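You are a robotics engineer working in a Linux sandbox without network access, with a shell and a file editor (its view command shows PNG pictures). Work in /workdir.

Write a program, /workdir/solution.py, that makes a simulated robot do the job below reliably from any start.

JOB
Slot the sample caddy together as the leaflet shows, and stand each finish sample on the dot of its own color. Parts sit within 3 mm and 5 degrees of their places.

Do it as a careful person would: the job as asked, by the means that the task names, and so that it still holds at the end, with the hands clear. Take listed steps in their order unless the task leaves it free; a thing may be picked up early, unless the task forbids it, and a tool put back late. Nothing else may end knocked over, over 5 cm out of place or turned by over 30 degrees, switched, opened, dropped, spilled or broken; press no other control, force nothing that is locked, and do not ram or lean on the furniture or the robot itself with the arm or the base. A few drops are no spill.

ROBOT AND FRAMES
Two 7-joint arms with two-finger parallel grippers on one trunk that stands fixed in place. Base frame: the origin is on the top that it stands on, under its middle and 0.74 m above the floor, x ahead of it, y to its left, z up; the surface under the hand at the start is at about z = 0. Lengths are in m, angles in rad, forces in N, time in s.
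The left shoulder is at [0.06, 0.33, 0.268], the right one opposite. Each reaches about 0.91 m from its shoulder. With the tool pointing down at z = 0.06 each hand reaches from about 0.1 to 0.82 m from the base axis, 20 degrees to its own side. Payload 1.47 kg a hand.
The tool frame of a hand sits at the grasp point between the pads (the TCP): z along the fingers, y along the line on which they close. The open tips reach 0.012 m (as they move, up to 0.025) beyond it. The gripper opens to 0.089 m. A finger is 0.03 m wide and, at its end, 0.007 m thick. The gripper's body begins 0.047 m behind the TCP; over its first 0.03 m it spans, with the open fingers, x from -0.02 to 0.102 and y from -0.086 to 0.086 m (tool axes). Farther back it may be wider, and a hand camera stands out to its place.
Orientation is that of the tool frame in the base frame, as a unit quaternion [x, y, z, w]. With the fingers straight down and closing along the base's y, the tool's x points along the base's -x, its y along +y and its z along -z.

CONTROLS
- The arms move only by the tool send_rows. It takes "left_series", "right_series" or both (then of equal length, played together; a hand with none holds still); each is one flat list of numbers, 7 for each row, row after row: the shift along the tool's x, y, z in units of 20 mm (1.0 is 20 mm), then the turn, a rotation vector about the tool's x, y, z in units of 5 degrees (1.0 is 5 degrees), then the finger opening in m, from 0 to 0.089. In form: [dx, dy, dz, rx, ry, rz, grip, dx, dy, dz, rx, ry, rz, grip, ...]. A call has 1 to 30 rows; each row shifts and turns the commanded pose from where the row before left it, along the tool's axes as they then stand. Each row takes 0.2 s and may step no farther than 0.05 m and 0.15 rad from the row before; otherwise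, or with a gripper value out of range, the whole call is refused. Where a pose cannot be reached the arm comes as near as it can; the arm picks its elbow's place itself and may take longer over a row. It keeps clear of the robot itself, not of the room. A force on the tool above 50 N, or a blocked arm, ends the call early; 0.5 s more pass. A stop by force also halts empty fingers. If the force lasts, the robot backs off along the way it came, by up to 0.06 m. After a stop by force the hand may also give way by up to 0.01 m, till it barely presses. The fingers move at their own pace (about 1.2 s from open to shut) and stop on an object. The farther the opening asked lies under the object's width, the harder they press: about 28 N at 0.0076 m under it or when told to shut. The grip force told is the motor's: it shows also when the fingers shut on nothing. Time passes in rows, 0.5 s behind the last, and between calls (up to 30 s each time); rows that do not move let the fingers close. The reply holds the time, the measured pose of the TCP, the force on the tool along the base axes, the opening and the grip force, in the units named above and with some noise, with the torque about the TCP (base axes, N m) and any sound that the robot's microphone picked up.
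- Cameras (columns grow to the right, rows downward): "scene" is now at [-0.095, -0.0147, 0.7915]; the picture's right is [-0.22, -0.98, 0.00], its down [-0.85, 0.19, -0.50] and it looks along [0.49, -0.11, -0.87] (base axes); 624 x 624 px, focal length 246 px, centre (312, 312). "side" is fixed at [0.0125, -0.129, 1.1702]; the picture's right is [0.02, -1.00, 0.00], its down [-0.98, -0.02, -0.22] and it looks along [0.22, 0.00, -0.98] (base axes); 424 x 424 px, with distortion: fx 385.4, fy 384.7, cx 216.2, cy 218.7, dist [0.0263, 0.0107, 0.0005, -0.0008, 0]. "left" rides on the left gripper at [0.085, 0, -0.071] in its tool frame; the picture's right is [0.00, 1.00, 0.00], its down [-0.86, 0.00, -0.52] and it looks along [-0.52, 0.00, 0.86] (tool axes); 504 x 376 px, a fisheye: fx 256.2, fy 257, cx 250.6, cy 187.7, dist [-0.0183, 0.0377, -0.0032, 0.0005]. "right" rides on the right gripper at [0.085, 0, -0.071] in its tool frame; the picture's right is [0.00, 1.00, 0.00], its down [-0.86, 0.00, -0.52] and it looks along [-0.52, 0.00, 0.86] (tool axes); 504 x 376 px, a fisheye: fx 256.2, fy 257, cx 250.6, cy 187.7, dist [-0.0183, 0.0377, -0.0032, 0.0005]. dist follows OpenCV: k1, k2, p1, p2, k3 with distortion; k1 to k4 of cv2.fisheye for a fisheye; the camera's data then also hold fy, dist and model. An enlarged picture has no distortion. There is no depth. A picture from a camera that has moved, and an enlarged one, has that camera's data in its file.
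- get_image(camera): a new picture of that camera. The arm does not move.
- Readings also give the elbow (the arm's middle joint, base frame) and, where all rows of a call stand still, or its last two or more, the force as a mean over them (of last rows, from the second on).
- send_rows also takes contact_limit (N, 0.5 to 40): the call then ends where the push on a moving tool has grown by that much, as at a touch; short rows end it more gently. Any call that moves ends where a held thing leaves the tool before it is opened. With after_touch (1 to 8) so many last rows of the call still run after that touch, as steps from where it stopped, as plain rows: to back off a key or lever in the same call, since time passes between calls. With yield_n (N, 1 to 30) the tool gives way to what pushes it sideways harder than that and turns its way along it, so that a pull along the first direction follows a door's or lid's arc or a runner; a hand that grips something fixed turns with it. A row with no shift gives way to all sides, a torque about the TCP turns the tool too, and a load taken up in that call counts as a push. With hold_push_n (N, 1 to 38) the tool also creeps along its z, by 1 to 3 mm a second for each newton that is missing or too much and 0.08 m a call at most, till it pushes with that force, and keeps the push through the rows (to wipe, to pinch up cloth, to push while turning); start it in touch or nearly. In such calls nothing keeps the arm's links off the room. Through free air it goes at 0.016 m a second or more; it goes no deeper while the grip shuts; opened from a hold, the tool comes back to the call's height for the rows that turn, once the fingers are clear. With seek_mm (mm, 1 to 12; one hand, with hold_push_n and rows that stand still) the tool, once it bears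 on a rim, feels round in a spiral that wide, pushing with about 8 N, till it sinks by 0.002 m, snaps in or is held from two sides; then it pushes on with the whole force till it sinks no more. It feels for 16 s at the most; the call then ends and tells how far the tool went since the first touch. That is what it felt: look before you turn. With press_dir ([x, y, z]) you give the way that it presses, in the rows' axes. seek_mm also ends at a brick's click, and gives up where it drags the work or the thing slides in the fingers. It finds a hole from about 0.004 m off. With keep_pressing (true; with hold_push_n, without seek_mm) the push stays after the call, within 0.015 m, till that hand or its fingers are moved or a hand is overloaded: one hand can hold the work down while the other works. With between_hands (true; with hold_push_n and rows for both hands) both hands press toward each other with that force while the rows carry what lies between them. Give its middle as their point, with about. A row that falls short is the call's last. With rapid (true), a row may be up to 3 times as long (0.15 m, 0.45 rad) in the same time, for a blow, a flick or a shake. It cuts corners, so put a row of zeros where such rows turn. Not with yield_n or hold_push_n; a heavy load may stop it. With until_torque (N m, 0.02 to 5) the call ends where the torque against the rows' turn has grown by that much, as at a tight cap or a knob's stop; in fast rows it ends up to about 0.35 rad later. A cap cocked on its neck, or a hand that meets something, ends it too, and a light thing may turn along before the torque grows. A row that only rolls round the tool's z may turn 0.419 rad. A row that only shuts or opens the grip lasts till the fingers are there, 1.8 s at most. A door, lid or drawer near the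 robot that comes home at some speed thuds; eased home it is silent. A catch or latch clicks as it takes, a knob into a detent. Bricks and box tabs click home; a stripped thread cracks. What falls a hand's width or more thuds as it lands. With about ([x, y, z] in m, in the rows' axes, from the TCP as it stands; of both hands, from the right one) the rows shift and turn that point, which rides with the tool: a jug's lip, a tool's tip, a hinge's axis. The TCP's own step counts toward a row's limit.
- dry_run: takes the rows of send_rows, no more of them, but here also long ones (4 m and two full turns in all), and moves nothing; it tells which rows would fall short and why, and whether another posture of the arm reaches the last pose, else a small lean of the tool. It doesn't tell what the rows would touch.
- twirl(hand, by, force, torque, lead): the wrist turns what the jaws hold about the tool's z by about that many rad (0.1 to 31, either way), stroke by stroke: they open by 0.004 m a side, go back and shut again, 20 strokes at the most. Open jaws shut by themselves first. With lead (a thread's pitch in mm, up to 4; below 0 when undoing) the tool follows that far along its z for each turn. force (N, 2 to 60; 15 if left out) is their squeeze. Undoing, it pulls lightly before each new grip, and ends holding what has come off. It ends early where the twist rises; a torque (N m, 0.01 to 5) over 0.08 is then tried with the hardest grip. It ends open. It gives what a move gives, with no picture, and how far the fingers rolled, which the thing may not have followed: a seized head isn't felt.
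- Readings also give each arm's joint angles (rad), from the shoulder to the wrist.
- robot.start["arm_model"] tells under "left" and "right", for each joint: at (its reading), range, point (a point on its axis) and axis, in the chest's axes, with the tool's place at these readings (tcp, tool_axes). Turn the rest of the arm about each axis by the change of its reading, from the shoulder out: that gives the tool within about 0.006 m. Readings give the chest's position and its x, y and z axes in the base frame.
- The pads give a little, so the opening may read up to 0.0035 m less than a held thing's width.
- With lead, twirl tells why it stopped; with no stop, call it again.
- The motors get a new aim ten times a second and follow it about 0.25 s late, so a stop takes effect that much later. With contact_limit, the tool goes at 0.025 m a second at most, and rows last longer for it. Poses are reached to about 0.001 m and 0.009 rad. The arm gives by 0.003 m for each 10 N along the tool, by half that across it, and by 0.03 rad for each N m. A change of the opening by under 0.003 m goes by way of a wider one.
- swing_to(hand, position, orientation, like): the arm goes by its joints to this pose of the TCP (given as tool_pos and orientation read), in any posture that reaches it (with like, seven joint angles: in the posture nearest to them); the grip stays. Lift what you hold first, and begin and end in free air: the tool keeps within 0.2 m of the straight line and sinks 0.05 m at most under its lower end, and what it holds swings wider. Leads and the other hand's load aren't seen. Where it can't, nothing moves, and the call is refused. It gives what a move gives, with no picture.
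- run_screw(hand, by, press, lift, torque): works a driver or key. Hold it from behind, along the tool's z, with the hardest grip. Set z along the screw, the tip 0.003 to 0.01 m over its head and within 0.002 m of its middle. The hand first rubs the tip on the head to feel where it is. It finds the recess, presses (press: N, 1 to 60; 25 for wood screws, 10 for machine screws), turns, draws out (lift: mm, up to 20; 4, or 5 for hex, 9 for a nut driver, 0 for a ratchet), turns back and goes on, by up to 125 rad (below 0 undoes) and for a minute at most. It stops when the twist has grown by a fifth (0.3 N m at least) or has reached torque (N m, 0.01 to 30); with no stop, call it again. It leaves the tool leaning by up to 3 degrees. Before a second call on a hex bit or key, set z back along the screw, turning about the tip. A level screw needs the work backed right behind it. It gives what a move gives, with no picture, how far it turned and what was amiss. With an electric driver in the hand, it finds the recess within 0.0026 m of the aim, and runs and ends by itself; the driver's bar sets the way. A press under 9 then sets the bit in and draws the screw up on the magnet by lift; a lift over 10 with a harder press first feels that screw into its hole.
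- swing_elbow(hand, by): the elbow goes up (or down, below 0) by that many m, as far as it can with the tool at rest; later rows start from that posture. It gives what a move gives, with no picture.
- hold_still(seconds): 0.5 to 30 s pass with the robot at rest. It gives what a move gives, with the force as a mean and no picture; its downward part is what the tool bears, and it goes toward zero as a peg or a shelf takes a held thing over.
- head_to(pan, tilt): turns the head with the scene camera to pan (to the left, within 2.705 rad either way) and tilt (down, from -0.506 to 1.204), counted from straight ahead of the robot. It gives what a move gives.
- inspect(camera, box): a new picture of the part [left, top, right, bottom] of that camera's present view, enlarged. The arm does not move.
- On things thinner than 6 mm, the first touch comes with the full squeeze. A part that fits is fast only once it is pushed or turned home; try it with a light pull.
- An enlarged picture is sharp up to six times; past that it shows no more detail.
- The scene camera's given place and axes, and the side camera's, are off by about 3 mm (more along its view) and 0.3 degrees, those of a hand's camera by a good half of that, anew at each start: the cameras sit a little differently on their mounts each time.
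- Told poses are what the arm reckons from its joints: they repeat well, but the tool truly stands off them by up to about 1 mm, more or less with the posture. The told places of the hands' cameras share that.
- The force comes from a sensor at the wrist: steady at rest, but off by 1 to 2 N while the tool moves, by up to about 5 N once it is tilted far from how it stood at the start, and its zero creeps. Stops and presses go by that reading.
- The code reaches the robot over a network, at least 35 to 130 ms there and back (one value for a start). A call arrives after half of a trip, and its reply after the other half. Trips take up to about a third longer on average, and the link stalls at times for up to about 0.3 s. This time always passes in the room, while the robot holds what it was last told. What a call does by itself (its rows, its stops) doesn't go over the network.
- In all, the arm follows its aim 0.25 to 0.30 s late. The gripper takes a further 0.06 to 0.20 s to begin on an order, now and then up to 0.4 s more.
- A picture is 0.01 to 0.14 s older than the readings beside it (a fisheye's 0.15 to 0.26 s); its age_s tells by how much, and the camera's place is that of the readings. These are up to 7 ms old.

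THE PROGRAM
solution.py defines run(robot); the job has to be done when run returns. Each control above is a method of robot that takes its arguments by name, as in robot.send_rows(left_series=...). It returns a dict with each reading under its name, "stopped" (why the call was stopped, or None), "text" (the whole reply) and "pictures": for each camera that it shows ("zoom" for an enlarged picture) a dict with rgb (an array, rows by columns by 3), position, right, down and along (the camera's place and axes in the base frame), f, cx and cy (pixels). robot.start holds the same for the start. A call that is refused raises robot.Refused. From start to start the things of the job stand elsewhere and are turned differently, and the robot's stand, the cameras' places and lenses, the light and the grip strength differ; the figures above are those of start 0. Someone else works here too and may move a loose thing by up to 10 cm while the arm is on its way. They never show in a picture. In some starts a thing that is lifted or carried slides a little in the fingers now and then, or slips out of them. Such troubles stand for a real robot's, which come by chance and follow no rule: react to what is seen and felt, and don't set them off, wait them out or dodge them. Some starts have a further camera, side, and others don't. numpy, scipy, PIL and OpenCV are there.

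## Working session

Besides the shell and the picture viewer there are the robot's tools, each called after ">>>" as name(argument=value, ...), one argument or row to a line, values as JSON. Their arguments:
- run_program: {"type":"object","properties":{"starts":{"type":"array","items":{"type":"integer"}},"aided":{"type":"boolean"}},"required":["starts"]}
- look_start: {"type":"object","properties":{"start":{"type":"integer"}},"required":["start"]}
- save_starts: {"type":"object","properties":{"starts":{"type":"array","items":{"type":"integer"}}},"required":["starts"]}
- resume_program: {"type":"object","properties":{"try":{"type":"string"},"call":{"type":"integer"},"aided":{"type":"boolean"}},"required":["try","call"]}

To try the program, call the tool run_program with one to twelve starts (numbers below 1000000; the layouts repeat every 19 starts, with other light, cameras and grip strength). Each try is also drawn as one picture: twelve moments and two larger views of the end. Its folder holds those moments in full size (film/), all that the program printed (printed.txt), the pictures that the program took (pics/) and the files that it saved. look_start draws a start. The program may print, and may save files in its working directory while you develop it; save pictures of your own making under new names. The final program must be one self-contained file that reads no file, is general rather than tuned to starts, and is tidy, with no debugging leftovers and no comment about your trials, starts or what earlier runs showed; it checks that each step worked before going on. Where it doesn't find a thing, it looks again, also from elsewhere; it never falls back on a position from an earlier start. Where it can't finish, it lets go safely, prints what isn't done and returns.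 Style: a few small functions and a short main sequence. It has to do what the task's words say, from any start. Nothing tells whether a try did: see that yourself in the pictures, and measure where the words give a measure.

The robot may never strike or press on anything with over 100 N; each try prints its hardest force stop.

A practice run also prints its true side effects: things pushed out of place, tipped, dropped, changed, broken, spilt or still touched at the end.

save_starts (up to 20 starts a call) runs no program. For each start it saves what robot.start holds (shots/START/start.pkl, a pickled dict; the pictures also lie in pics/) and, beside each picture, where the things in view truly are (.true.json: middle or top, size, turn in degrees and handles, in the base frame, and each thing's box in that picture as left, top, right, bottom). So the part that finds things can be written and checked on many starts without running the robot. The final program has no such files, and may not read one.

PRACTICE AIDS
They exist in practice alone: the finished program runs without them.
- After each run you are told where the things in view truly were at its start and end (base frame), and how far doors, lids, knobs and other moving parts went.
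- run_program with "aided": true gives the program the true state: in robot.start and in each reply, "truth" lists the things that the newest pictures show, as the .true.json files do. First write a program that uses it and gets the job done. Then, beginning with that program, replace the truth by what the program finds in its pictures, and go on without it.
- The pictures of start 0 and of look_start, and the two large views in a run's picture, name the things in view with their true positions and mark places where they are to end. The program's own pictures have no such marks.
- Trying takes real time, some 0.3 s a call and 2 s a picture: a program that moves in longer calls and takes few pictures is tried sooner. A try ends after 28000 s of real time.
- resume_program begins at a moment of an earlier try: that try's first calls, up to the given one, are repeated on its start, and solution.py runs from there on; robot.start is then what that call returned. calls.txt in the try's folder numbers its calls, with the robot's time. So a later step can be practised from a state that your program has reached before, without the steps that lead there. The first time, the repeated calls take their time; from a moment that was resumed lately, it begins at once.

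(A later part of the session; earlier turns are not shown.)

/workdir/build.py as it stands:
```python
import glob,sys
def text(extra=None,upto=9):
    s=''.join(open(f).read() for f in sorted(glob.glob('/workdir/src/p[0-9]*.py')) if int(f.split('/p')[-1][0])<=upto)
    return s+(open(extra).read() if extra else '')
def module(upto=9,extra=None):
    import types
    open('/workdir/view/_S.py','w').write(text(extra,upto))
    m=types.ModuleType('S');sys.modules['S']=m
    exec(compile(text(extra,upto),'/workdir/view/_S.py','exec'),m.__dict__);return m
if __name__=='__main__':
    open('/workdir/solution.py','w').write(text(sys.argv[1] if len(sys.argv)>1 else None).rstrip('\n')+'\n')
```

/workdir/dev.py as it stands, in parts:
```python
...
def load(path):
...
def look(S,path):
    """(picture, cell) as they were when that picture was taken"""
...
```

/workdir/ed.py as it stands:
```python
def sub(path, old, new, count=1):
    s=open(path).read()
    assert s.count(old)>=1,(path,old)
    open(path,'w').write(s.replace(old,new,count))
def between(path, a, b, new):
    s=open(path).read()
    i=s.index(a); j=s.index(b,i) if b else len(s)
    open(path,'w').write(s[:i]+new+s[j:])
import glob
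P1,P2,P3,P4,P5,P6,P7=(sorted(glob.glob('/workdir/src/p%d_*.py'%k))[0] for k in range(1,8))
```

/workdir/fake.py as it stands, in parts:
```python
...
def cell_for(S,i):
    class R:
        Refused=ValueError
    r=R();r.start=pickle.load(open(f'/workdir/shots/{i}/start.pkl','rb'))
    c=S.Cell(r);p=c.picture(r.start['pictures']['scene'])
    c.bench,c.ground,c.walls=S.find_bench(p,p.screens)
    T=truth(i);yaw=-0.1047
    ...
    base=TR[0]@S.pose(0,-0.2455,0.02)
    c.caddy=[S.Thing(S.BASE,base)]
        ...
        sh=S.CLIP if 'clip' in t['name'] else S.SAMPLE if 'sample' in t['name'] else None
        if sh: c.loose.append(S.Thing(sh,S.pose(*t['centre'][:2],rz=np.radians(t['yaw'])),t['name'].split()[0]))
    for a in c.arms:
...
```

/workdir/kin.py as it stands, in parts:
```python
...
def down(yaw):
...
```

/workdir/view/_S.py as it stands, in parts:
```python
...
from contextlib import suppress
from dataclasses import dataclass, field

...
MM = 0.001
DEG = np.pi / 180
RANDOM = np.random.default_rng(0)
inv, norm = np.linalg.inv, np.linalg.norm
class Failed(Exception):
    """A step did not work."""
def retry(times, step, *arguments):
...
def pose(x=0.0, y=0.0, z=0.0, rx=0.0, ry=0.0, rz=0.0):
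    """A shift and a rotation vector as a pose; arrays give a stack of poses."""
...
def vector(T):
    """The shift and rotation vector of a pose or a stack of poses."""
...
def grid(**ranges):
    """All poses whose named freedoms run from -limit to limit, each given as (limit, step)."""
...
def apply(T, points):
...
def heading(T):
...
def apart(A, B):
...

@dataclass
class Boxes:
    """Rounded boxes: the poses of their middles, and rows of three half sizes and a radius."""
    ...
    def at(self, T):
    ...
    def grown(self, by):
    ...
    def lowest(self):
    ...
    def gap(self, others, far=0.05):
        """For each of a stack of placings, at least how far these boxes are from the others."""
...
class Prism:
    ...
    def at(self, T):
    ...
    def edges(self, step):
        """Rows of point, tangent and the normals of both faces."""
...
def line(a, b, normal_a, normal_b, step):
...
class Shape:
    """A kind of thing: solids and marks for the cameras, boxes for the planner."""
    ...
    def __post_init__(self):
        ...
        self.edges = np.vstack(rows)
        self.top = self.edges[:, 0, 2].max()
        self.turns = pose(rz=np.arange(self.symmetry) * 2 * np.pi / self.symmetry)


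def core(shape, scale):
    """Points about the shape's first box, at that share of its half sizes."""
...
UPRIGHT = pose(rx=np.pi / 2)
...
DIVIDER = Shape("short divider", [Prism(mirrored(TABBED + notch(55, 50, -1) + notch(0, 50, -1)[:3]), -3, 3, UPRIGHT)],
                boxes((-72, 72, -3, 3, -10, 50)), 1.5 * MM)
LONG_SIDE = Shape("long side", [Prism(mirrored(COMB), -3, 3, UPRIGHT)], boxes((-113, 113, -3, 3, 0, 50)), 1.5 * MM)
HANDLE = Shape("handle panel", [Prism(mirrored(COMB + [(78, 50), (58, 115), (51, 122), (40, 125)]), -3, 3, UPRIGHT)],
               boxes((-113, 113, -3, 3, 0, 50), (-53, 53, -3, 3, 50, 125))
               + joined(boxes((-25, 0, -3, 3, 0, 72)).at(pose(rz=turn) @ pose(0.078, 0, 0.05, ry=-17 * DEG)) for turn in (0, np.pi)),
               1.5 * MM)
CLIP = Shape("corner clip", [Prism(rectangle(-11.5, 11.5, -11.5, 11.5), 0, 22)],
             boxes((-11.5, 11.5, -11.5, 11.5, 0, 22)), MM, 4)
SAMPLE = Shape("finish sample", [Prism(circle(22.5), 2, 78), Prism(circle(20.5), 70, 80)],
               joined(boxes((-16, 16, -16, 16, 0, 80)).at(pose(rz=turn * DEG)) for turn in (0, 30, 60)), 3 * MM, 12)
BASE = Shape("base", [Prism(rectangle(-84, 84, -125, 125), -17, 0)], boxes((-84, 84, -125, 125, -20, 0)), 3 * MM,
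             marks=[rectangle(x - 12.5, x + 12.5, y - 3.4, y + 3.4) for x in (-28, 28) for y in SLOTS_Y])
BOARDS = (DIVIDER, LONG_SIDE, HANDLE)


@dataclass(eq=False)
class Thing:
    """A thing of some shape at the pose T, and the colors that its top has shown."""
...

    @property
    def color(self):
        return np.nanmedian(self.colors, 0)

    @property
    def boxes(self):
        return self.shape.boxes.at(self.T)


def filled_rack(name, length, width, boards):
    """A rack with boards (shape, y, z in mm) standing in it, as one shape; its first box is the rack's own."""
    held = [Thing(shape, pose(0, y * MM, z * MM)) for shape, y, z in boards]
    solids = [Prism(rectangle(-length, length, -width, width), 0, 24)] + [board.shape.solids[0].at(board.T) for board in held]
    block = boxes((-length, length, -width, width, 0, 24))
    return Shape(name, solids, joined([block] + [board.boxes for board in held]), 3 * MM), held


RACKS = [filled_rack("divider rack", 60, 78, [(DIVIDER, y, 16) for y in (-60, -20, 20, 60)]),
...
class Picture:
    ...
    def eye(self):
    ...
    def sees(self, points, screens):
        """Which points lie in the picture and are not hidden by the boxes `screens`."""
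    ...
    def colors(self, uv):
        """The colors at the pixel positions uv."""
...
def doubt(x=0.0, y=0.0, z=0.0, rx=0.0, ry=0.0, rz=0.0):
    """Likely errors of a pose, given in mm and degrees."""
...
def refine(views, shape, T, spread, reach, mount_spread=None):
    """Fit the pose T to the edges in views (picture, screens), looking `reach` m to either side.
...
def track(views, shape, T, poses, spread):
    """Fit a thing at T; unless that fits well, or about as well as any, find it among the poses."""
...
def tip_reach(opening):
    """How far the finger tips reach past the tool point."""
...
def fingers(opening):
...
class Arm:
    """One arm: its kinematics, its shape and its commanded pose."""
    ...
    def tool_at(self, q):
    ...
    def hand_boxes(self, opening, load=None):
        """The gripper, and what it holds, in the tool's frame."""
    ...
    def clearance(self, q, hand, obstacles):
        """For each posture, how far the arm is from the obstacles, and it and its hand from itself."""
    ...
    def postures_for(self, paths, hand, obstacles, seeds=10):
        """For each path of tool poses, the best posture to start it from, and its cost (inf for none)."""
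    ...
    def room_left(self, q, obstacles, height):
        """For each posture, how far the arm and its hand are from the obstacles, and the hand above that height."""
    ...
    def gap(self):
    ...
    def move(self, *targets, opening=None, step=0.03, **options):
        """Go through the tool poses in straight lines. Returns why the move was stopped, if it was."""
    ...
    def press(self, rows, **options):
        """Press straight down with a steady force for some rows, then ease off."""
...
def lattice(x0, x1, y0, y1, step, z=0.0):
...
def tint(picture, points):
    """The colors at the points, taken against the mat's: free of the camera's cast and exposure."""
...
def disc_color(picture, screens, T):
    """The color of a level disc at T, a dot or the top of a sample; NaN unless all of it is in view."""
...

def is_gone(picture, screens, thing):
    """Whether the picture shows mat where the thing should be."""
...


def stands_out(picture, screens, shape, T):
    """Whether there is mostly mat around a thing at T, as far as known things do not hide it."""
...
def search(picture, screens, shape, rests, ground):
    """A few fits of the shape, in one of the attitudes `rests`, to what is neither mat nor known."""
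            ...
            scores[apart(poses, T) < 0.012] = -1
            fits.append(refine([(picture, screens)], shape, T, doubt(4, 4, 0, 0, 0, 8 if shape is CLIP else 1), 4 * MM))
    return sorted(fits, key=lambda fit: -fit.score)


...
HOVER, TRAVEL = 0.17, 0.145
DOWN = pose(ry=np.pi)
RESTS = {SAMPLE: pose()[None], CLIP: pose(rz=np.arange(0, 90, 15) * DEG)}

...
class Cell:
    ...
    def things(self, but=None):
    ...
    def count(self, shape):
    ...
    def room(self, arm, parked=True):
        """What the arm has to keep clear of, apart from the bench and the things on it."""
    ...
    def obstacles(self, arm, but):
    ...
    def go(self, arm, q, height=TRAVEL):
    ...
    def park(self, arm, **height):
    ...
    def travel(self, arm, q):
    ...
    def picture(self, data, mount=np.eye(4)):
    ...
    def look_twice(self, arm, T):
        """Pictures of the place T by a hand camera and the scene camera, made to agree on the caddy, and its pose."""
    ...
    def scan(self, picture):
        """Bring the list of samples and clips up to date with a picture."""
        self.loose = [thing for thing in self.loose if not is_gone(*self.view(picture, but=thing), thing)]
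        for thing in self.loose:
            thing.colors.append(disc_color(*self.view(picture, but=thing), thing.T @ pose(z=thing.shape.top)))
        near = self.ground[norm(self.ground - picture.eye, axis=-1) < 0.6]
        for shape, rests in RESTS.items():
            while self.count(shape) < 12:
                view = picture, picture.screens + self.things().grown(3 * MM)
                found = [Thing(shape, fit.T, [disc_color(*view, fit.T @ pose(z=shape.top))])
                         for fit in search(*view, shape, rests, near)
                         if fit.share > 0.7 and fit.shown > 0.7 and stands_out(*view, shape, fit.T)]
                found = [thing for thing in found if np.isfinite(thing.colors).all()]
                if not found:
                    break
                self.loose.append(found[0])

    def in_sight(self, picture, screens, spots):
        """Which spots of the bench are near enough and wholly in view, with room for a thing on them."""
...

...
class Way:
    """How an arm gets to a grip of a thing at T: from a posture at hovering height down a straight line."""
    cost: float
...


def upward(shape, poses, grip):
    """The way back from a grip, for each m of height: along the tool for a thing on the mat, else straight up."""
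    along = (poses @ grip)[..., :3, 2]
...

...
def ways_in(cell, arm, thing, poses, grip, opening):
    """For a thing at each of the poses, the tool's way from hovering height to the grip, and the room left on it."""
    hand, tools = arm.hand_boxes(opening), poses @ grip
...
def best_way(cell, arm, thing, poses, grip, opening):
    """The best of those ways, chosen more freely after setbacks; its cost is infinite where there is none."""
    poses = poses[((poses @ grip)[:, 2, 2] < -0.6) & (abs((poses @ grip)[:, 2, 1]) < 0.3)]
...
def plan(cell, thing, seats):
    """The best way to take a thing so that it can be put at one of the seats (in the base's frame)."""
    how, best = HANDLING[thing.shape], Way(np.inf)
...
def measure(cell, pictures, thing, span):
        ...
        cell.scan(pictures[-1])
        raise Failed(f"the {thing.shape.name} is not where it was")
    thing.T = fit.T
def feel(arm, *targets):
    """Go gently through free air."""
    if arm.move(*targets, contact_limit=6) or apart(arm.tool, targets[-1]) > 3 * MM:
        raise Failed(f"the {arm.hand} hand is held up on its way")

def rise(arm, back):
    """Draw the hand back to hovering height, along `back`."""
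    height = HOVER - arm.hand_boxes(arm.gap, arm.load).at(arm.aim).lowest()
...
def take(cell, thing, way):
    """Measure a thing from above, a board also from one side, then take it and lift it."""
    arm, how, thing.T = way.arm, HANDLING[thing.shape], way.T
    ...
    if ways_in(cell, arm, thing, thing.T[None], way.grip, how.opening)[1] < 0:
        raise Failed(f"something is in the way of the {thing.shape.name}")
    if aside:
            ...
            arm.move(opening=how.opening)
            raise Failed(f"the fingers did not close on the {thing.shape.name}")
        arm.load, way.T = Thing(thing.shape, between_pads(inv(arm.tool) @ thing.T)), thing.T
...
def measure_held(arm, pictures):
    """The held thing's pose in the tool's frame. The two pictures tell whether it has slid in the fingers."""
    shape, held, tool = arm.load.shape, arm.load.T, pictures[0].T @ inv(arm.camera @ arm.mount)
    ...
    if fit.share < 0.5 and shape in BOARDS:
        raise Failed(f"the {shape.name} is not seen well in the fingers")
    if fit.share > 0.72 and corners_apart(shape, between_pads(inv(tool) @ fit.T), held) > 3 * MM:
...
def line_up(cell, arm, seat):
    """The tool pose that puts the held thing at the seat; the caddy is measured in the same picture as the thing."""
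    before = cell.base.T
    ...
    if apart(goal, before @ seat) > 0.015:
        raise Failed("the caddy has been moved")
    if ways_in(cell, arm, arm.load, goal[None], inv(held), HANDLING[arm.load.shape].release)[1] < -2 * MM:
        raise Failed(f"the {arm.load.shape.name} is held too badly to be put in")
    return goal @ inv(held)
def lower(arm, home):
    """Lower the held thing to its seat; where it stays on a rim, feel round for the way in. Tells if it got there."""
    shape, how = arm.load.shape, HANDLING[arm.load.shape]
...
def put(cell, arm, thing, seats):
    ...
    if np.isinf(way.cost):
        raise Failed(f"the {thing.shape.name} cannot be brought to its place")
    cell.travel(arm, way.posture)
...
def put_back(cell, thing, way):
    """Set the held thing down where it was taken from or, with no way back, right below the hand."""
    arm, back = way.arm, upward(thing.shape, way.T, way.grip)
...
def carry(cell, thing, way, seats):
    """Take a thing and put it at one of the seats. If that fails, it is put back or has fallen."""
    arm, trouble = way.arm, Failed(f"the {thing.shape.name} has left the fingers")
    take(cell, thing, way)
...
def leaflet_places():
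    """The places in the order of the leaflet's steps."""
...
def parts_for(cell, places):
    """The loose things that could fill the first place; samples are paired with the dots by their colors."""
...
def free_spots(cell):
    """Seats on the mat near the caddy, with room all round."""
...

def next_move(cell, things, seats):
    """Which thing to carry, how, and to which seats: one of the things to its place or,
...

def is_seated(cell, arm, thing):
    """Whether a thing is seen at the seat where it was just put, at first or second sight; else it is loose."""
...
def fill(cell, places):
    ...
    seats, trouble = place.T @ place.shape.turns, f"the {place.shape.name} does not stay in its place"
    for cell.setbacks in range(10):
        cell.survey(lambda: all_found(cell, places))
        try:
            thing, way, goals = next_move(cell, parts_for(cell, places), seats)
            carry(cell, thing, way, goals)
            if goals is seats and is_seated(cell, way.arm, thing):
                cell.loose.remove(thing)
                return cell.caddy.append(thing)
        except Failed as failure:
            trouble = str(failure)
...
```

```bash
cd /workdir && cp -r src view/src_021 && python3 - <<'E'
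from ed import *
# ---- p1
sub(P1,'''BASE = Shape("base"''','''SAMPLE.turns = np.vstack([SAMPLE.turns, pose(z=0.08, rx=np.pi) @ SAMPLE.turns])
BASE = Shape("base"''')
sub(P1,'''BOARDS = (DIVIDER, LONG_SIDE, HANDLE)
''','''BOARDS = (DIVIDER, LONG_SIDE, HANDLE)
ON_SIDE = {CLIP: pose(0.011, 0, 0.0115, ry=-np.pi / 2), SAMPLE: pose(0.04, 0, 0.0225, ry=-np.pi / 2)}
''')
sub(P1,'''    @property
    def boxes(self):
        return self.shape.boxes.at(self.T)
''','''    @property
    def boxes(self):
        return self.shape.boxes.at(self.T)

    @property
    def middle(self):
        return self.boxes.T[0, :3, 3]

    @property
    def top(self):
        """The middle of its upper side, where it rests on the mat."""
        return pose(*self.middle * [1, 1, 2])

    @property
    def is_upright(self):
        return self.T[2, 2] > 0.7
''')
sub(P1,'''        self.top = self.edges[:, 0, 2].max()
''','')
# ---- p2
sub(P2,'''@dataclass
class Fit:''','''def level_doubt(T, shift, turn, slack=0):
    """Likely errors of a thing that rests at T: a shift along the bench, a turn about the vertical, and little else."""
    vertical = abs(T[2, :3]) > 0.7
    return doubt(*np.where(vertical, 1.5 * slack, shift), *np.where(vertical, turn, slack))


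@dataclass
class Fit:''')
# ---- p4
sub(P4,'''doubt(4, 4, 0, 0, 0, 8 if shape is CLIP else 1), 4 * MM))''','''level_doubt(T, 4, 8 if shape in ON_SIDE else 1), 4 * MM))''')
sub(P4,'''def is_gone(''','''def clip_attitude(picture, screens, clip):
    """A clip's pose as its upper face tells it: plain when upright, one notch on its side, a cross upside down."""
    sides = clip.top @ pose(rz=np.angle(((clip.T[0, :3] + 1j * clip.T[1, :3]) ** 4).sum()) / 4 + np.arange(4) * np.pi / 2)
    points = apply(sides, lattice(0.005, 0.0085, -0.007, 0.0075, 0.001).reshape(-1, 3))
    if not picture.sees(points.reshape(-1, 3), screens).all():
        return clip.T
    strips = tint(picture, points).reshape(4, 4, 15, 3)
    notched = norm(strips[:, :, 6:9].mean(2) - strips[:, :, [0, 14]].mean(2), axis=-1).max(1) > 0.28
    attitude = [pose(), ON_SIDE[CLIP], pose(z=0.022, ry=np.pi)][min(notched.sum(), 2)]
    return pose(z=-clip.top[2, 3]) @ sides[notched.argmax()] @ attitude


def is_gone(''')
# ---- p5
sub(P5,'''RESTS = {SAMPLE: pose()[None], CLIP: pose(rz=np.arange(0, 90, 15) * DEG)}''','''RESTS = [(SAMPLE, pose()[None]), (SAMPLE, pose(rz=np.arange(0, 180, 15) * DEG) @ ON_SIDE[SAMPLE]),
         (CLIP, pose(rz=np.arange(0, 90, 15) * DEG))]''')
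between(P5,'''        for thing in self.loose:
            thing.colors.append(''','''    def in_sight''','''        near = self.ground[norm(self.ground - picture.eye, axis=-1) < 0.6]
        for shape, rests in RESTS:
            while self.count(shape) < 12:
                view = picture, picture.screens + self.things().grown(3 * MM)
                found = [Thing(shape, fit.T) for fit in search(*view, shape, rests, near)
                         if fit.share > 0.7 and fit.shown > 0.7 and stands_out(*view, shape, fit.T)]
                found = [thing for thing in found if np.isfinite(disc_color(*view, thing.top)).all()]
                if not found:
                    break
                found[0].colors.append(disc_color(*view, found[0].top))
                self.loose.append(found[0])

''')
sub(P5,'''        near = self.ground[norm(self.ground - picture.eye, axis=-1) < 0.6]
        for shape, rests in RESTS:''','''        for thing in self.loose:
            thing.colors.append(disc_color(*self.view(picture, but=thing), thing.top))
        near = self.ground[norm(self.ground - picture.eye, axis=-1) < 0.6]
        for shape, rests in RESTS:''')
E
cat > src/p6_work.py <<'E'


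# ---------------------------------------------------------------- planning a grip

@dataclass
class Grip:
    """The tool's pose in a thing's frame, the thing's width between the pads, and the opening to take it with."""
    T: np.ndarray
    width: float
    opening: float

    @property
    def release(self):
        return min(self.width + 7 * MM, self.opening)


def grips(width, opening, rows, frame=np.eye(4)):
    """Grips from rows of the finger tips' x and z in the frame and the tool's lean, all in mm and degrees."""
    tool = DOWN @ pose(z=-tip_reach(width * MM))
    return [Grip(frame @ pose(x * MM, 0, z * MM, ry=lean * DEG) @ tool, width * MM, opening * MM) for x, z, lean in rows]


@dataclass
class Handling:
    """How high above its seat a kind of part can first touch and is past all rims, and its grips, best first."""
    entry: float
    inside: float
    grips: list


LEANS = (0, 15, -15, 30, -30, 45, -45)
HANDLING = {
    DIVIDER: Handling(0.01, 0.005, grips(6, 24, [(0, 20, 0), (0, 22, -15), (0, 22, 15)])),
    LONG_SIDE: Handling(0.05, 0.005, grips(6, 24, [(-64, 22, 0), (-64, 33, -25), (-67, 32, -20), (-64, 33, -35)])),
    HANDLE: Handling(0.05, 0.005, grips(6, 24, [(-25, 95, 0), (-10, 97, -15)])),
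    CLIP: Handling(0.012, 0.006, grips(23, 33, [(0, 14, lean) for lean in LEANS[:5]] + [(3, 14, 45), (-3, 14, -45)]
                                       + [(x, 14, lean) for x in (7, -7) for lean in LEANS]
                                       + [(3, 7, 135), (-3, 7, -135), (3, 11, 90), (-3, 11, -90)])
                   + grips(22, 32, [(0, 3, 0)], pose(z=0.011) @ UPRIGHT)),
    SAMPLE: Handling(0.06, 0.02, grips(45, 55, [(0, 63, lean) for lean in LEANS[:5]] + [(-5, 52, 45), (5, 52, -45)]
                                       + [(0, 63, 45), (0, 63, -45), (-8, 40, 90)])
                     + grips(80, 89, [(0, 0, 0)], pose(z=0.04) @ UPRIGHT))}


@dataclass
class Way:
    """How an arm gets to a grip of a thing at T: from a posture at hovering height down a straight line."""
    cost: float
    thing: Thing = None
    arm: Arm = None
    grip: Grip = None
    T: np.ndarray = None
    posture: np.ndarray = None
    seats: np.ndarray = None

    @property
    def back(self):
        return upward(self.thing.shape, self.T, self.grip.T)

    def tool(self, height=0.0):
        """The tool's pose at that height above the grip, on this way to the thing as it was last measured."""
        return shifted(self.thing.T @ self.grip.T, height * self.back)


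def upward(shape, poses, grip):
    """The way back from a grip, for each m of height: along the tool for a thing on the mat, else straight up."""
    along = (poses @ grip)[..., :3, 2]
    return np.where(shape.boxes.at(poses).lowest()[..., None] < 3 * MM, along / along[..., 2:], [0, 0, 1])


def shifted(T, shift):
    return pose(*np.moveaxis(shift, -1, 0)) @ T


def ways_in(cell, arm, thing, poses, grip):
    """For a thing at each of the poses, the tool's way from hovering height to the grip, and the room left on it."""
    hand, tools = arm.hand_boxes(grip.opening), poses @ grip.T
    rise = HOVER - np.minimum(thing.shape.boxes.at(poses).lowest(), hand.at(tools).lowest())
    paths = shifted(tools[:, None], (upward(thing.shape, poses, grip.T) * rise[:, None])[:, None] * np.linspace([1], [0], 9))
    gaps = hand.at(paths.reshape(-1, 4, 4)).gap(cell.obstacles(arm, but=thing))
    return paths, gaps.reshape(len(paths), -1).min(1)


def best_way(cell, arm, thing, poses, grip):
    """The best of those ways, chosen more freely after setbacks; its cost is infinite where there is none."""
    poses = poses[((poses @ grip.T)[:, 2, 2] < -0.6) & (abs((poses @ grip.T)[:, 2, 1]) < 0.3)]
    if not len(poses):
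        return Way(np.inf)
    paths, gaps = ways_in(cell, arm, thing, poses, grip)
    free, hand = np.flatnonzero(gaps > 0.5 * MM), arm.hand_boxes(grip.opening)
    if not len(free):
        return Way(np.inf)
    q, cost = arm.postures_for(paths[free], hand, cell.obstacles(arm, but=thing))
    aloof = hand.at(paths[free].reshape(-1, 4, 4)).gap(cell.room(arm) + arm.balls[arm.link < 1])
    cost += 0.01 / gaps[free] + np.interp(aloof.reshape(len(free), -1).min(1), [0.008, 0.02, 0.028], [80, 8, 0])
    cost += RANDOM.uniform(0, 4 * cell.setbacks, len(free))
    return Way(cost.min(), thing, arm, grip, poses[free[cost.argmin()]], q[cost.argmin()])


def plan(cell, thing, seats):
    """The best way to take a thing so that it can be put at one of the seats (in the base's frame)."""
    best = Way(np.inf)
    for rank, grip in enumerate(HANDLING[thing.shape].grips):
        for arm in cell.arms:
            way = best_way(cell, arm, thing, thing.T @ thing.shape.turns, grip)
            if way.cost < best.cost:
                way.cost += best_way(cell, arm, thing, cell.base.T @ seats, replace(grip, opening=grip.release)).cost
                way.cost += 2 * rank ** 0.8 + (arm not in cell.out)
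                best = min(best, way, key=lambda way: way.cost)
        if best.cost < 2 * rank ** 0.8 + 14:
            break
    return replace(best, seats=seats)


# ---------------------------------------------------------------- taking and placing

def measure(cell, pictures, thing, span):
    """Fit a thing that should lie within `span` of where it was last seen; else it is no longer known."""
    turn, place = 12 * DEG * (thing.shape is CLIP or not thing.is_upright), pose(*thing.middle, rz=heading(thing.T))
    near = grid(x=(span * (3 if thing.shape in BOARDS else 1), 2 * MM), y=(span, 2 * MM), rz=(turn, 6 * DEG))
    views = [cell.view(picture, but=thing) for picture in pictures]
    fit = track(views, thing.shape, thing.T, place @ near @ inv(place) @ thing.T, level_doubt(thing.T, 3, 5, slack=0.2))
    if fit.score < 0.6:
        cell.loose.remove(thing)
        cell.scan(pictures[-1])
        raise Failed(f"the {thing.shape.name} is not where it was")
    thing.T = fit.T
    if thing.shape is CLIP and (seen := clip_attitude(*views[-1], thing))[:3, 2] @ thing.T[:3, 2] < 0.7:
        thing.T = seen
        raise Failed("the corner clip lies on another face")


def feel(arm, *targets):
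    """Go gently through free air."""
    if arm.move(*targets, contact_limit=6) or apart(arm.tool, targets[-1]) > 3 * MM:
        raise Failed(f"the {arm.hand} hand is held up on its way")


def rise(arm, back):
    """Draw the hand back to hovering height, along `back`."""
    height = HOVER - arm.hand_boxes(arm.gap, arm.load).at(arm.aim).lowest()
    if height > 5 * MM:
        arm.move(shifted(arm.aim, back * height))


def holds(way):
    return abs(way.arm.gap - way.grip.width) < 3 * MM


def between_pads(T, nominal):
    """A held thing's pose T in the tool's frame, as far as flat pads let it differ from the nominal one."""
    return pose(*vector(T @ inv(nominal)) * [1, 0, 1, 0, 1, 0]) @ nominal


def take(cell, way):
    """Measure a thing from above, a board also from one side, then take it and lift it."""
    arm, thing, thing.T = way.arm, way.thing, way.T
    cell.travel(arm, way.posture)
    hover = arm.aim
    aside = 0.1 * np.sign((inv(hover) @ cell.base.T)[1, 3]) * (thing.shape in BOARDS)
    arm.move(hover @ pose(y=aside), opening=way.grip.opening)
    pictures = [cell.look(arm)]
    measure(cell, pictures, thing, 0.01)
    cell.scan(pictures[0])
    if ways_in(cell, arm, thing, thing.T[None], way.grip)[1] < 0:
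        raise Failed(f"something is in the way of the {thing.shape.name}")
    if aside:
        arm.move(hover)
    try:
        feel(arm, way.tool(0.045))
        measure(cell, pictures + [cell.look(arm)], thing, 0.004)
        feel(arm, way.tool(0.04), way.tool())
        arm.move(opening=0)
        if not holds(way):
            arm.move(opening=way.grip.opening)
            raise Failed(f"the fingers did not close on the {thing.shape.name}")
        arm.load = Thing(thing.shape, between_pads(inv(arm.tool) @ thing.T, inv(way.grip.T)))
        cell.loose.remove(thing)
    finally:
        rise(arm, way.back)


def corners_apart(shape, A, B):
    return norm(apply(A, core(shape, 1)) - apply(B, core(shape, 1)), axis=1).max()


def measure_held(arm, pictures):
    """The held thing's pose in the tool's frame. The two pictures tell whether it has slid in the fingers."""
    shape, held, tool = arm.load.shape, arm.load.T, pictures[0].T @ inv(arm.camera @ arm.mount)
    views = [(picture, picture.screens) for picture in pictures]
    if shape in BOARDS:
        slides = pose(z=0.02) @ grid(x=(0.01, 0.002), z=(0.022, 0.002), ry=(18 * DEG, 1.5 * DEG)) @ pose(z=-0.02)
        fit = track(views, shape, tool @ held, tool @ slides @ held, doubt(1.5, 0.5, 1.5, 0.4, 1.5, 0.4))
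    else:
        slides = pose(z=-0.008) @ grid(z=(0.008, 0.001))
        fit = track(views, shape, tool @ held, slides @ tool @ held, doubt(0, 0.5, 1.5, 0.4, 0, 0.4))
    if fit.share < 0.5 and shape in BOARDS:
        raise Failed(f"the {shape.name} is not seen well in the fingers")
    seen = between_pads(inv(tool) @ fit.T, held)
    if fit.share > 0.72 and corners_apart(shape, seen, held) > 3 * MM:
        arm.load.T = seen
    return inv(tool) @ refine(views[:1], shape, tool @ arm.load.T, doubt(0.1, 0.5, 0.05, 0.4, 0.05, 0.4), 1.5 * MM).T


def line_up(cell, way, seat):
    """The tool pose that puts the held thing at the seat; the caddy is measured in the same picture as the thing."""
    arm, before = way.arm, cell.base.T
    pictures, base = cell.look_twice(arm, arm.tool @ arm.load.T)
    if not holds(way):
        raise Failed(f"the {arm.load.shape.name} has left the fingers")
    grip, goal = replace(way.grip, T=inv(measure_held(arm, pictures))), base @ seat
    if apart(goal, before @ seat) > 0.015:
        raise Failed("the caddy has been moved")
    if ways_in(cell, arm, arm.load, goal[None], grip)[1] < -2 * MM:
        raise Failed(f"the {arm.load.shape.name} is held too badly to be put in")
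    return goal @ grip.T


def lower(way, home):
    """Lower the held thing to its seat; where it stays on a rim, feel round for the way in."""
    arm, shape, how = way.arm, way.thing.shape, HANDLING[way.thing.shape]

    def is_above(height):
        return arm.tool[2, 3] - home[2, 3] > height and holds(way)

    arm.move(pose(z=how.entry + 0.002) @ home, pose(z=-0.006) @ home, contact_limit=8)
    if is_above(2.5 * MM):
        arm.press(15)
    if is_above(how.inside):
        arm.press(1, seek_mm=3)
    lag = (home - arm.tool)[:2, 3]
    if shape is SAMPLE and not is_above(how.inside) and norm(lag) > 0.8 * MM:
        arm.move(pose(z=0.005) @ arm.aim, pose(*lag, 0.005) @ arm.aim)
        arm.move(pose(z=-0.011) @ arm.aim, contact_limit=8)
    if is_above(how.inside) or not holds(way):
        raise Failed(f"the {shape.name} does not go in")


def let_go(cell, way):
    way.arm.move(opening=way.grip.release)
    way.arm.load = None
    cell.loose.append(way.thing)


def put(cell, taken):
    """Carry the held thing over one of its seats, line it up, push it home and let go."""
    arm, thing = taken.arm, taken.thing
    if not holds(taken):
        raise Failed(f"the {thing.shape.name} has left the fingers")
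    way = best_way(cell, arm, thing, cell.base.T @ taken.seats, Grip(inv(arm.load.T), taken.grip.width, taken.grip.release))
    if np.isinf(way.cost):
        raise Failed(f"the {thing.shape.name} cannot be brought to its place")
    cell.travel(arm, way.posture)
    seat = inv(cell.base.T) @ way.T
    try:
        feel(arm, shifted(line_up(cell, way, seat), (HANDLING[thing.shape].entry + 0.006) * way.back))
        lower(way, line_up(cell, way, seat))
        thing.T = cell.base.T @ seat
        let_go(cell, way)
    finally:
        rise(arm, way.back)


def put_back(cell, way):
    """Set the held thing down where it was taken from or, with no way back, right below the hand."""
    arm = way.arm
    with suppress(Failed):
        cell.travel(arm, way.posture)
        feel(arm, way.tool(0.08), way.tool(0.003))
    if holds(way):
        arm.move(pose(z=-0.004 - arm.load.boxes.at(arm.aim).lowest()) @ arm.aim, contact_limit=6)
    let_go(cell, way)
    rise(arm, way.back)


def carry(cell, way):
    """Take a thing and put it at one of its seats. If that fails, it is put back, or looked for if it has fallen."""
    take(cell, way)
    try:
        retry(4, put, cell, way)
    except Failed:
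        if holds(way):
            put_back(cell, way)
        else:
            way.arm.load = None
            cell.loose.insert(0, way.thing)
        raise
E
python3 - <<'E'
from ed import *
sub(P1,'from dataclasses import dataclass, field','from dataclasses import dataclass, field, replace')
between(P7,'def next_move','def is_seated','''def detours(cell, thing, seats):
    """Ways to carry a thing, or a small one beside it, to a free spot first: upright or, if it has fallen, on its side."""
    spots = free_spots(cell)
    for other in [other for other in cell.loose if other.shape not in BOARDS and apart(other.T, thing.T) < 0.2]:
        way = plan(cell, other, spots)
        if other is not thing:
            cell.loose.remove(other)
            way.cost += plan(cell, thing, seats if thing.is_upright else spots).cost
            cell.loose.append(other)
        yield replace(way, cost=way.cost + 30)
    if not thing.is_upright:
        way = plan(cell, thing, spots @ ON_SIDE[thing.shape])
        yield replace(way, cost=way.cost + 90)


def next_way(cell, things, seats):
    """The way to carry one of the things to one of the seats or, where that is much harder, a detour."""
    ways = []
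    for thing in things:
        ways.append(plan(cell, thing, seats) if thing.is_upright else Way(np.inf))
        if ways[-1].cost < 40:
            return ways[-1]
    way = min([*ways, *detours(cell, things[0], seats)], key=lambda way: way.cost)
    if np.isinf(way.cost):
        raise Failed(f"no grip serves for the {things[0].shape.name}")
    return way


''')
sub(P7,'''            thing, way, goals = next_move(cell, parts_for(cell, places), seats)
            carry(cell, thing, way, goals)
            if goals is seats and is_seated(cell, way.arm, thing):
                cell.loose.remove(thing)
                return cell.caddy.append(thing)
''','''            way = next_way(cell, parts_for(cell, places), seats)
            carry(cell, way)
            if way.seats is seats and is_seated(cell, way.arm, way.thing):
                cell.loose.remove(way.thing)
                return cell.caddy.append(way.thing)
''')
sub(P7,'for cell.setbacks in range(10):','for cell.setbacks in range(12):')
E
cat > t_lying.py <<'E'
import build,sys,glob,time
from dev import *
S=build.module()
for run in sys.argv[1:]:
    t0=time.time();n=0;hits=[]
    for f in sorted(glob.glob(f'runs/{run}/look_*.pkl')):
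        p,c=look(S,f)
        if not p.fisheye or not c.racks or any(c.d['load'].values()): continue
        n+=1;before=list(c.loose);c.scan(p)
        for t in c.loose:
            if t not in before and not t.is_upright: hits.append(f'{f[-8:-4]} {t.middle*1e3} {np.degrees(np.arctan2(t.T[1,2],t.T[0,2]))%180:.1f} {t.colors[0]}')
    print(run,n,f'{time.time()-t0:.0f}s',*hits,sep='\n  ',flush=True)
E
(timeout 550 python3 t_lying.py 021_start75 021_start76 021_start72 021_start73 > view/l1.txt 2>&1 &) ; timeout 550 python3 t_lying.py 021_start77 021_start74 021_start80 021_start81 021_start78 > view/l2.txt 2>&1; sleep 5; cat view/l1.txt view/l2.txt
```

```text
021_start75
  82
  76s
  0358 [212.04 467.72  22.5 ] 134.2 [ 0.09 -0.08 -0.21]
  0361 [211.88 467.78  22.5 ] 134.7 [ 0.1  -0.06 -0.19]
  0374 [210.67 467.53  22.5 ] 136.0 [ 0.01 -0.13 -0.26]
  0378 [211.53 469.24  22.5 ] 133.9 [-0.15 -0.29 -0.43]
  0404 [211.75 467.91  22.5 ] 134.4 [ 0.08 -0.08 -0.23]
  0415 [211.59 466.27  22.5 ] 134.5 [-0.02 -0.18 -0.32]
  0428 [210.15 466.85  22.5 ] 135.4 [-0.1  -0.26 -0.4 ]
  0460 [210.74 466.84  22.5 ] 134.9 [-0.17 -0.31 -0.44]
  0508 [211.45 467.97  22.5 ] 134.0 [ 0.03 -0.13 -0.28]
021_start76
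  76
  67s
  0413 [ 533.25 -474.8    22.5 ] 89.8 [0.41 0.22 0.04]
  0432 [ 533.98 -474.69   22.5 ] 88.7 [0.43 0.25 0.07]
  0466 [ 533.21 -474.84   22.5 ] 89.7 [0.49 0.3  0.12]
  0504 [ 531.63 -477.37   22.5 ] 90.5 [0.46 0.26 0.07]
  0512 [ 532.81 -475.06   22.5 ] 89.6 [0.51 0.32 0.14]
  0530 [ 532.9  -475.11   22.5 ] 89.1 [0.49 0.3  0.12]
  0544 [ 533.46 -473.27   22.5 ] 89.1 [0.49 0.3  0.12]
021_start72
  62
  57s
021_start73
  59
  61s
021_start77
  97
  111s
  0643 [123.3  78.7  22.5] 87.9 [ 0.46  0.09 -0.63]
  0660 [123.65  77.93  22.5 ] 87.9 [ 0.42  0.03 -0.72]
  0667 [123.51  78.47  22.5 ] 87.6 [ 0.53  0.16 -0.55]
  0685 [123.3   79.39  22.5 ] 87.4 [ 0.4   0.07 -0.47]
  0688 [122.85  78.62  22.5 ] 87.7 [ 0.52  0.17 -0.46]
  0709 [123.5   78.89  22.5 ] 87.8 [ 0.55  0.18 -0.51]
  0732 [122.54  79.18  22.5 ] 87.7 [ 0.49  0.12 -0.6 ]
  0757 [124.18  77.05  22.5 ] 89.0 [ 0.48  0.08 -0.67]
  0760 [124.33  78.24  22.5 ] 88.4 [ 0.4   0.05 -0.46]
021_start74
  64
  71s
021_start80
  61
  66s
021_start81
  55
  40s
021_start78
  53
  40s
```

```bash
cd /workdir && python3 - <<'E'
from ed import *
sub(P6,'''    arm, thing, thing.T = way.arm, way.thing, way.T
    cell.travel''','''    arm, thing = way.arm, way.thing
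    thing.T = way.T
    cell.travel''')
sub('fake.py',"t['name'].split()[0]))","[t['name'].split()[0]]))")
E
cat > t_plan.py <<'E'
import build,time,fake,sys
from dev import *
S=build.module();MM=S.MM
FALL=sys.argv[1]=='fall';rng=np.random.default_rng(int(sys.argv[2]))
def fall(c,t):
    att=S.ON_SIDE[t.shape] if t.shape is S.SAMPLE or rng.random()<0.7 else S.pose(z=0.022,ry=np.pi)
    obst=c.things(but=t)+c.room(c.arms[0])+c.room(c.arms[1])+c.arms[0].balls[c.arms[0].link<1]+c.arms[1].balls[c.arms[1].link<1]
    for _ in range(50):
        a,yaw=rng.uniform(0,2*np.pi,2)
        if t.shape is S.SAMPLE and rng.random()<0.6: yaw=a+np.pi/2
        d=np.linspace(0,rng.uniform(0.03,0.16),60)
        Ts=S.pose(t.T[0,3]+d*np.cos(a),t.T[1,3]+d*np.sin(a),rz=yaw)@att
        g=t.shape.boxes.at(Ts).gap(obst)
        if g[0]>0:
            k=np.argmax(g<0)-1 if (g<0).any() else -1
            t.T=Ts[k];return g[k]
for i in map(int,sys.argv[3:]):
    c=fake.cell_for(S,i);t0=time.time();line=f'{i}: '
    w=c.walls;c.walls=c.start_walls
    try:
        for a in c.arms: c.park(a,height=min(0.24,a.tool[2,3]-0.04))
    except S.Failed as e: line+=f'PARK {e} '
    c.walls=w
    order=['grey','brown','black','white','yellow','red']
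    def carry(c,way):
        global line
        t=way.thing;arm=way.arm;g=[n for n,x in enumerate(S.HANDLING[t.shape].grips) if x is way.grip][0]
        c.travel(arm,way.posture);arm.load=S.Thing(t.shape,S.inv(way.grip.T))
        try:
            w2=S.best_way(c,arm,t,c.base.T@way.seats,S.replace(way.grip,opening=way.grip.release));c.travel(arm,w2.posture)
        finally: arm.load=None
        t.T=w2.T
        line+=f' {t.shape.name.split()[-1][0]}{arm.hand[0].upper()}{g}({way.cost:.0f})'
    for k,p in enumerate(S.leaflet_places()):
        shape=p.shape;goals=p.T@shape.turns
        ts=[t for t in c.loose if t.shape is shape and (shape is not S.SAMPLE or t.colors[0]==order[k-11])]
        if ts and FALL and shape in S.BOARDS: c.loose.remove(ts[0])
        elif ts:
            if FALL:
                ts=ts[:1];g=fall(c,ts[0]);line+=f'\n   {shape.name} {ts[0].middle[:2]*1e3} up {ts[0].T[2,2]:.0f} gap {g*1e3:.0f}:'
            t=ts[0]
            try:
                for _ in range(5):
                    way=S.next_way(c,ts,goals);carry(c,way)
                    if way.seats is goals: t=way.thing;break
                    line+='>' if way.thing in ts else '>other>'
                else: line+=' [LOOP]'
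            except S.Failed as e: line+=f' [{shape.name} {t.T[:2,3]} {e}]'
            c.loose.remove(t)
        c.caddy.append(S.Thing(shape,c.base.T@goals[S.RANDOM.integers(shape.symmetry)]))
    print(line,f'{time.time()-t0:.0f}s swings',sum(getattr(a,'swings',0) for a in c.arms),flush=True)
E
export OMP_NUM_THREADS=1 OPENBLAS_NUM_THREADS=1; (timeout 500 python3 t_plan.py fall 1 0 1 2 3 4 5 > view/l1.txt 2>&1 &) ; timeout 500 python3 t_plan.py fall 2 7 9 11 13 15 18 > view/l2.txt 2>&1; sleep 20; cat view/l1.txt view/l2.txt
```

```text
0: 
   corner clip [ 253.22 -125.88] up 0 gap 0: [corner clip [ 0.26 -0.12] no grip serves for the corner clip]
   corner clip [ 149.27 -581.45] up 0 gap 50: cR23(122)> cR21(123)> cR21(123)> cR21(123)> cR21(123)> [LOOP]
   corner clip [ 466.46 -460.78] up 0 gap 38: sR0(61)>other> cR12(57)> cL0(10)
   corner clip [ 196.27 -266.37] up 0 gap 48: [corner clip [ 0.19 -0.26] the right arm finds no free way]
   finish sample [357.68 389.83] up 0 gap 50: sL5(49)> sL0(7)
   finish sample [ 507.36 -197.5 ] up 0 gap 8: sL9(107)> [finish sample [ 0.19 -0.12] the right arm finds no free way]
   finish sample [ 568.09 -600.75] up 0 gap 50: sR9(109)> sR6(75)> [finish sample [-0.02 -0.17] the right arm finds no free way]
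   finish sample [183.99  64.15] up 0 gap 19: [finish sample [0.15 0.09] the right arm finds no free way]
   finish sample [102.8   56.36] up 0 gap 32: [finish sample [0.11 0.02] no grip serves for the finish sample] 97s swings 46
1: 
   corner clip [ 112.51 -211.81] up 0 gap 36: [corner clip [ 0.1  -0.21] no grip serves for the corner clip]
   corner clip [ 158.36 -557.  ] up 0 gap 50: cR23(123)> cR21(126)> cR21(123)> cR21(124)> cR21(123)> [LOOP]
   corner clip [  27.33 -438.63] up -1 gap 33: [corner clip [ 0.03 -0.44] no grip serves for the corner clip]
   corner clip [  63.35 -248.41] up 0 gap 2: [corner clip [ 0.06 -0.26] no grip serves for the corner clip]
   finish sample [261.56  33.9 ] up 0 gap 9: sR6(62)> sR0(8)
   finish sample [ 526.32 -186.55] up 0 gap 1: sR9(188)> sR5(49)> sR0(8)
   finish sample [ 449.13 -444.88] up 0 gap 0: sR9(109)> [finish sample [ 0.18 -0.18] the right arm finds no free way]
   finish sample [177.93 -94.15] up 0 gap 50: sR9(108)> sR6(45)> sR0(10)
   finish sample [ 510.06 -313.12] up 0 gap 0: sR9(134)> sR6(49)> sR0(8) 71s swings 52
2: 
   corner clip [175.65 121.49] up -1 gap 46: [corner clip [0.18 0.12] no grip serves for the corner clip]
   corner clip [ 428.77 -183.64] up 0 gap 26: cR23(122)> [corner clip [0.15 0.16] the left arm finds no free way]
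   corner clip [89.61 61.5 ] up 0 gap 35: [corner clip [0.09 0.05] no grip serves for the corner clip]
   corner clip [223.45  67.73] up -1 gap 18: [corner clip [0.22 0.07] no grip serves for the corner clip]
   finish sample [351.34 690.59] up 0 gap 50: sL6(45)> sL1(9)
   finish sample [483.6  505.02] up 0 gap 1: sL9(120)> sL6(46)> sL0(10)
   finish sample [ 528.76 -170.26] up 0 gap 50: sR6(49)> sR0(8)
   finish sample [491.45 527.8 ] up 0 gap 1: sL9(110)> [finish sample [0.18 0.12] the left arm finds no free way]
   finish sample [512.48 105.04] up 0 gap 0: [finish sample [0.55 0.12] the left arm finds no free way] 98s swings 34
3: 
   corner clip [196.63  96.14] up -1 gap 0: [corner clip [0.2 0.1] no grip serves for the corner clip]
   corner clip [ 135.85 -191.57] up 0 gap 13: cR0(64)>other> cR12(56)> cL0(14)
   corner clip [  5.06 177.37] up 0 gap 50: [corner clip [-0.    0.17] no grip serves for the corner clip]
   corner clip [ 172.37 -297.48] up 0 gap 36: cL12(56)> cL0(9)
   finish sample [156.52 147.97] up 0 gap 50: sR9(114)> sR6(46)> sR0(11)
   finish sample [489.12 181.44] up 0 gap 0: sR9(108)> sL6(47)> sL0(10)
   finish sample [ 398.67 -294.77] up 0 gap 50: sL6(46)> sL0(10)
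   finish sample [261.06 453.6 ] up 0 gap 23: sL5(49)> sR0(9)
   finish sample [ 552.82 -177.  ] up 0 gap 5: [finish sample [ 0.53 -0.14] no grip serves for the finish sample] 32s swings 48
4: 
   corner clip [ 110.41 -204.8 ] up 0 gap 3: [corner clip [ 0.11 -0.19] no grip serves for the corner clip]
   corner clip [244.12  10.43] up 0 gap 1: [corner clip [0.25 0.01] no grip serves for the corner clip]
   corner clip [  58.27 -246.53] up 0 gap 2: [corner clip [ 0.07 -0.24] no grip serves for the corner clip]
   corner clip [  29.24 -117.86] up 0 gap 50: cL23(124)> cL12(56)> cL0(9)
   finish sample [541.37 565.56] up 0 gap 50: sL5(48)> sR0(8)
   finish sample [ 435.35 -181.88] up 0 gap 2: sR6(67)> sL0(13)
   finish sample [ 277.17 -224.81] up 0 gap 23: sR5(49)> sR0(7)
   finish sample [138.83 517.84] up 0 gap 50: sL5(49)> sL0(9)
   finish sample [509.18 -17.93] up 0 gap 0: sR9(109)> [finish sample [0.19 0.13] the left arm finds no free way] 49s swings 44
7: 
   corner clip [129.42  75.02] up 0 gap 47: cR23(181)> cL21(125)> cL21(123)> cL21(123)> cL21(123)> [LOOP]
   corner clip [ 299.01 -351.83] up 0 gap 50: cR23(123)> cR23(122)> cR23(122)> cR23(122)> cR23(122)> [LOOP]
   corner clip [ 243.8  -282.37] up 0 gap 50: cR12(57)> cR0(9)
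   corner clip [44.91 54.03] up 0 gap 0: [corner clip [0.04 0.06] no grip serves for the corner clip]
   finish sample [112.21 190.96] up 0 gap 37: [finish sample [0.12 0.23] no grip serves for the finish sample]
   finish sample [511.64 218.08] up 0 gap 21: sL8(54)> sL0(10)
   finish sample [ 26.09 -81.9 ] up 0 gap 0: sR7(120)> sR0(7)
   finish sample [579.85 426.64] up 0 gap 50: sL6(48)> sL0(10)
   finish sample [ 385.47 -329.36] up 0 gap 50: sR9(108)> [finish sample [0.12 0.09] the left arm finds no free way] 76s swings 58
9: 
   corner clip [287.72 106.46] up 0 gap 11: [corner clip [0.28 0.1 ] no grip serves for the corner clip]
   corner clip [ 232.86 -350.68] up -1 gap 50: [corner clip [ 0.23 -0.35] no grip serves for the corner clip]
   corner clip [ 192.53 -156.23] up 0 gap 50: cR12(57)> cR0(9)
   corner clip [250.7   45.54] up 0 gap 39: cR23(120)> cL12(57)> cL0(9)
   finish sample [457.88 671.05] up 0 gap 50: sL6(45)> sL0(8)
   finish sample [513.39 400.46] up 0 gap 2: [finish sample [0.51 0.36] no grip serves for the finish sample]
   finish sample [ 546.24 -202.85] up 0 gap 50: sR9(108)> sL5(49)> sL0(7)
   finish sample [343.13 399.69] up 0 gap 0: [finish sample [0.35 0.44] no grip serves for the finish sample]
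   finish sample [583.55 146.34] up 0 gap 1: sL7(88)> sL0(8) 19s swings 38
11: 
   corner clip [132.27 162.71] up 0 gap 50: [corner clip [0.14 0.16] the left arm finds no free way]
   corner clip [ 387.74 -225.67] up 0 gap 1: sL0(63)>other> cL12(57)> cL0(11)
   corner clip [ 277.93 -251.48] up 0 gap 50: cL23(121)> cL23(121)> cL23(121)> cL23(121)> cL23(121)> [LOOP]
   corner clip [177.23  30.44] up 0 gap 50: cL23(121)> sL0(62)>other> cL12(57)> cL0(10)
   finish sample [240.53 685.51] up 0 gap 50: sL5(48)> sL0(8)
   finish sample [583.05 152.2 ] up 0 gap 0: sL7(73)> sL0(9)
   finish sample [139.72 121.35] up 0 gap 50: sL6(80)> sL1(10)
   finish sample [ 50.29 -81.15] up 0 gap 1: [finish sample [ 0.03 -0.12] no grip serves for the finish sample]
   finish sample [576.84 226.23] up 0 gap 3: sL9(116)> sL6(46)> sL1(10) 76s swings 55
13: 
   corner clip [ 148.52 -167.91] up 0 gap 50: cL23(123)> cR12(59)> cL0(11)
   corner clip [ 200.99 -162.2 ] up 0 gap 43: cL23(121)> cL23(120)> cR12(58)> cL0(10)
   corner clip [ 139.22 -308.33] up -1 gap 1: [corner clip [ 0.14 -0.31] no grip serves for the corner clip]
   finish sample [274.98 195.07] up 0 gap 1: sL6(50)> sL0(9)
   finish sample [186.69 -10.85] up 0 gap 46: sL9(107)> sR6(49)> sR0(8)
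   finish sample [609.4  354.12] up 0 gap 50: sL9(108)> sL9(108)> sL9(108)> sL6(45)> sR0(9)
   finish sample [ 336.47 -501.73] up 0 gap 1: sR9(107)> sL5(49)> sL0(8)
   finish sample [297.68 353.63] up 0 gap 50: sL5(48)> sL0(10)
   finish sample [ 267.83 -480.95] up 0 gap 50: sR9(109)> sR6(45)> sR0(11) 81s swings 88
15: 
   corner clip [ 131.79 -201.85] up 0 gap 1: [corner clip [ 0.12 -0.21] no grip serves for the corner clip]
   corner clip [ 82.44 -73.34] up -1 gap 40: [corner clip [ 0.08 -0.07] no grip serves for the corner clip]
   corner clip [ 326.14 -420.93] up 0 gap 50: cR23(122)> cR21(124)> cR21(123)> cL21(125)> cL21(124)> [LOOP]
   corner clip [ 106.55 -139.6 ] up -1 gap 50: [corner clip [ 0.11 -0.14] no grip serves for the corner clip]
   finish sample [215.94 394.94] up 0 gap 50: [finish sample [0.19 0.36] no grip serves for the finish sample]
   finish sample [473.91 285.46] up 0 gap 2: [finish sample [0.48 0.25] no grip serves for the finish sample]
   finish sample [ 437.44 -452.26] up 0 gap 50: sR9(108)> sR9(107)> sR9(107)> sL7(50)> sL0(9)
   finish sample [667.15 289.77] up 0 gap 46: sL9(109)> sL9(108)> sR6(47)> sR0(8)
   finish sample [ 539.91 -379.18] up 0 gap 50: sR9(107)> sL6(50)> sL0(10) 55s swings 52
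18: 
   corner clip [ 129.21 -123.13] up -1 gap 2: [corner clip [ 0.13 -0.12] no grip serves for the corner clip]
   corner clip [ 102.19 -259.1 ] up 0 gap 1: [corner clip [ 0.1  -0.25] no grip serves for the corner clip]
   corner clip [133.15 109.09] up -1 gap 33: [corner clip [0.13 0.11] no grip serves for the corner clip]
   corner clip [-12.04 -77.94] up 0 gap 13: [corner clip [-0.01 -0.07] no grip serves for the corner clip]
   finish sample [192.77 378.54] up 0 gap 50: sR7(52)> sR1(8)
   finish sample [482.54 242.19] up 0 gap 0: [finish sample [0.52 0.22] no grip serves for the finish sample]
   finish sample [ 485.02 -255.21] up 0 gap 50: sR9(108)> sL0(55)>other> sL5(47)> sL0(8)
   finish sample [492.01 423.21] up 0 gap 2: sL9(108)> [finish sample [0.17 0.16] the left arm finds no free way]
   finish sample [ 222.22 -135.71] up 0 gap 1: [finish sample [ 0.23 -0.1 ] no grip serves for the finish sample] 42s swings 22
```

```bash
cd /workdir && python3 - <<'E'
from ed import *
sub('t_plan.py',"def fall(c,t):","""_route=S.Arm.route
def route(a,goal,obstacles,height):
    try: return _route(a,goal,obstacles,height)
    except S.Failed:
        ends=np.array([a.q,goal]);hand=a.hand_boxes(a.gap,a.load);pl=hand.at(a.tool_at(ends))
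        print('ROUTE',a.hand,'load',bool(a.load),*ends,'clear',a.clearance(ends,hand,obstacles)*1e3,'hand',pl.gap(obstacles)*1e3,'low',pl.lowest()*1e3,'tools',*a.tool_at(ends)[:,:3,3]*1e3,*a.tool_at(ends)[:,:3,2],'line',a.room_left(np.linspace(*ends,12),obstacles,height)*1e3);raise
S.Arm.route=route
def fall(c,t):""")
E
export OMP_NUM_THREADS=1 OPENBLAS_NUM_THREADS=1; (timeout 500 python3 t_plan.py fall 1 0 > view/l1.txt 2>&1 &) ; timeout 500 python3 t_plan.py fall 2 7 2 > view/l2.txt 2>&1; sleep 5; grep -h ROUTE view/l1.txt view/l2.txt
```

```text
ROUTE left load True [ 0.02 -0.29 -0.15  2.48  0.41  1.6  -2.6 ] [ 2.41  0.05  0.38  2.02 -0.27  1.83 -0.31] clear [50. 50.] hand [25. 25.] low [170. 170.] tools [284.58 256.08 203.83] [-193.65  163.6   238.97] [-0.5  -0.5  -0.71] [ 0.71 -0.   -0.71] line [ 25.    20.33  15.94  11.82   7.     3.54   1.67 -30.81 -62.03 -43.85  15.22  25.  ]
```

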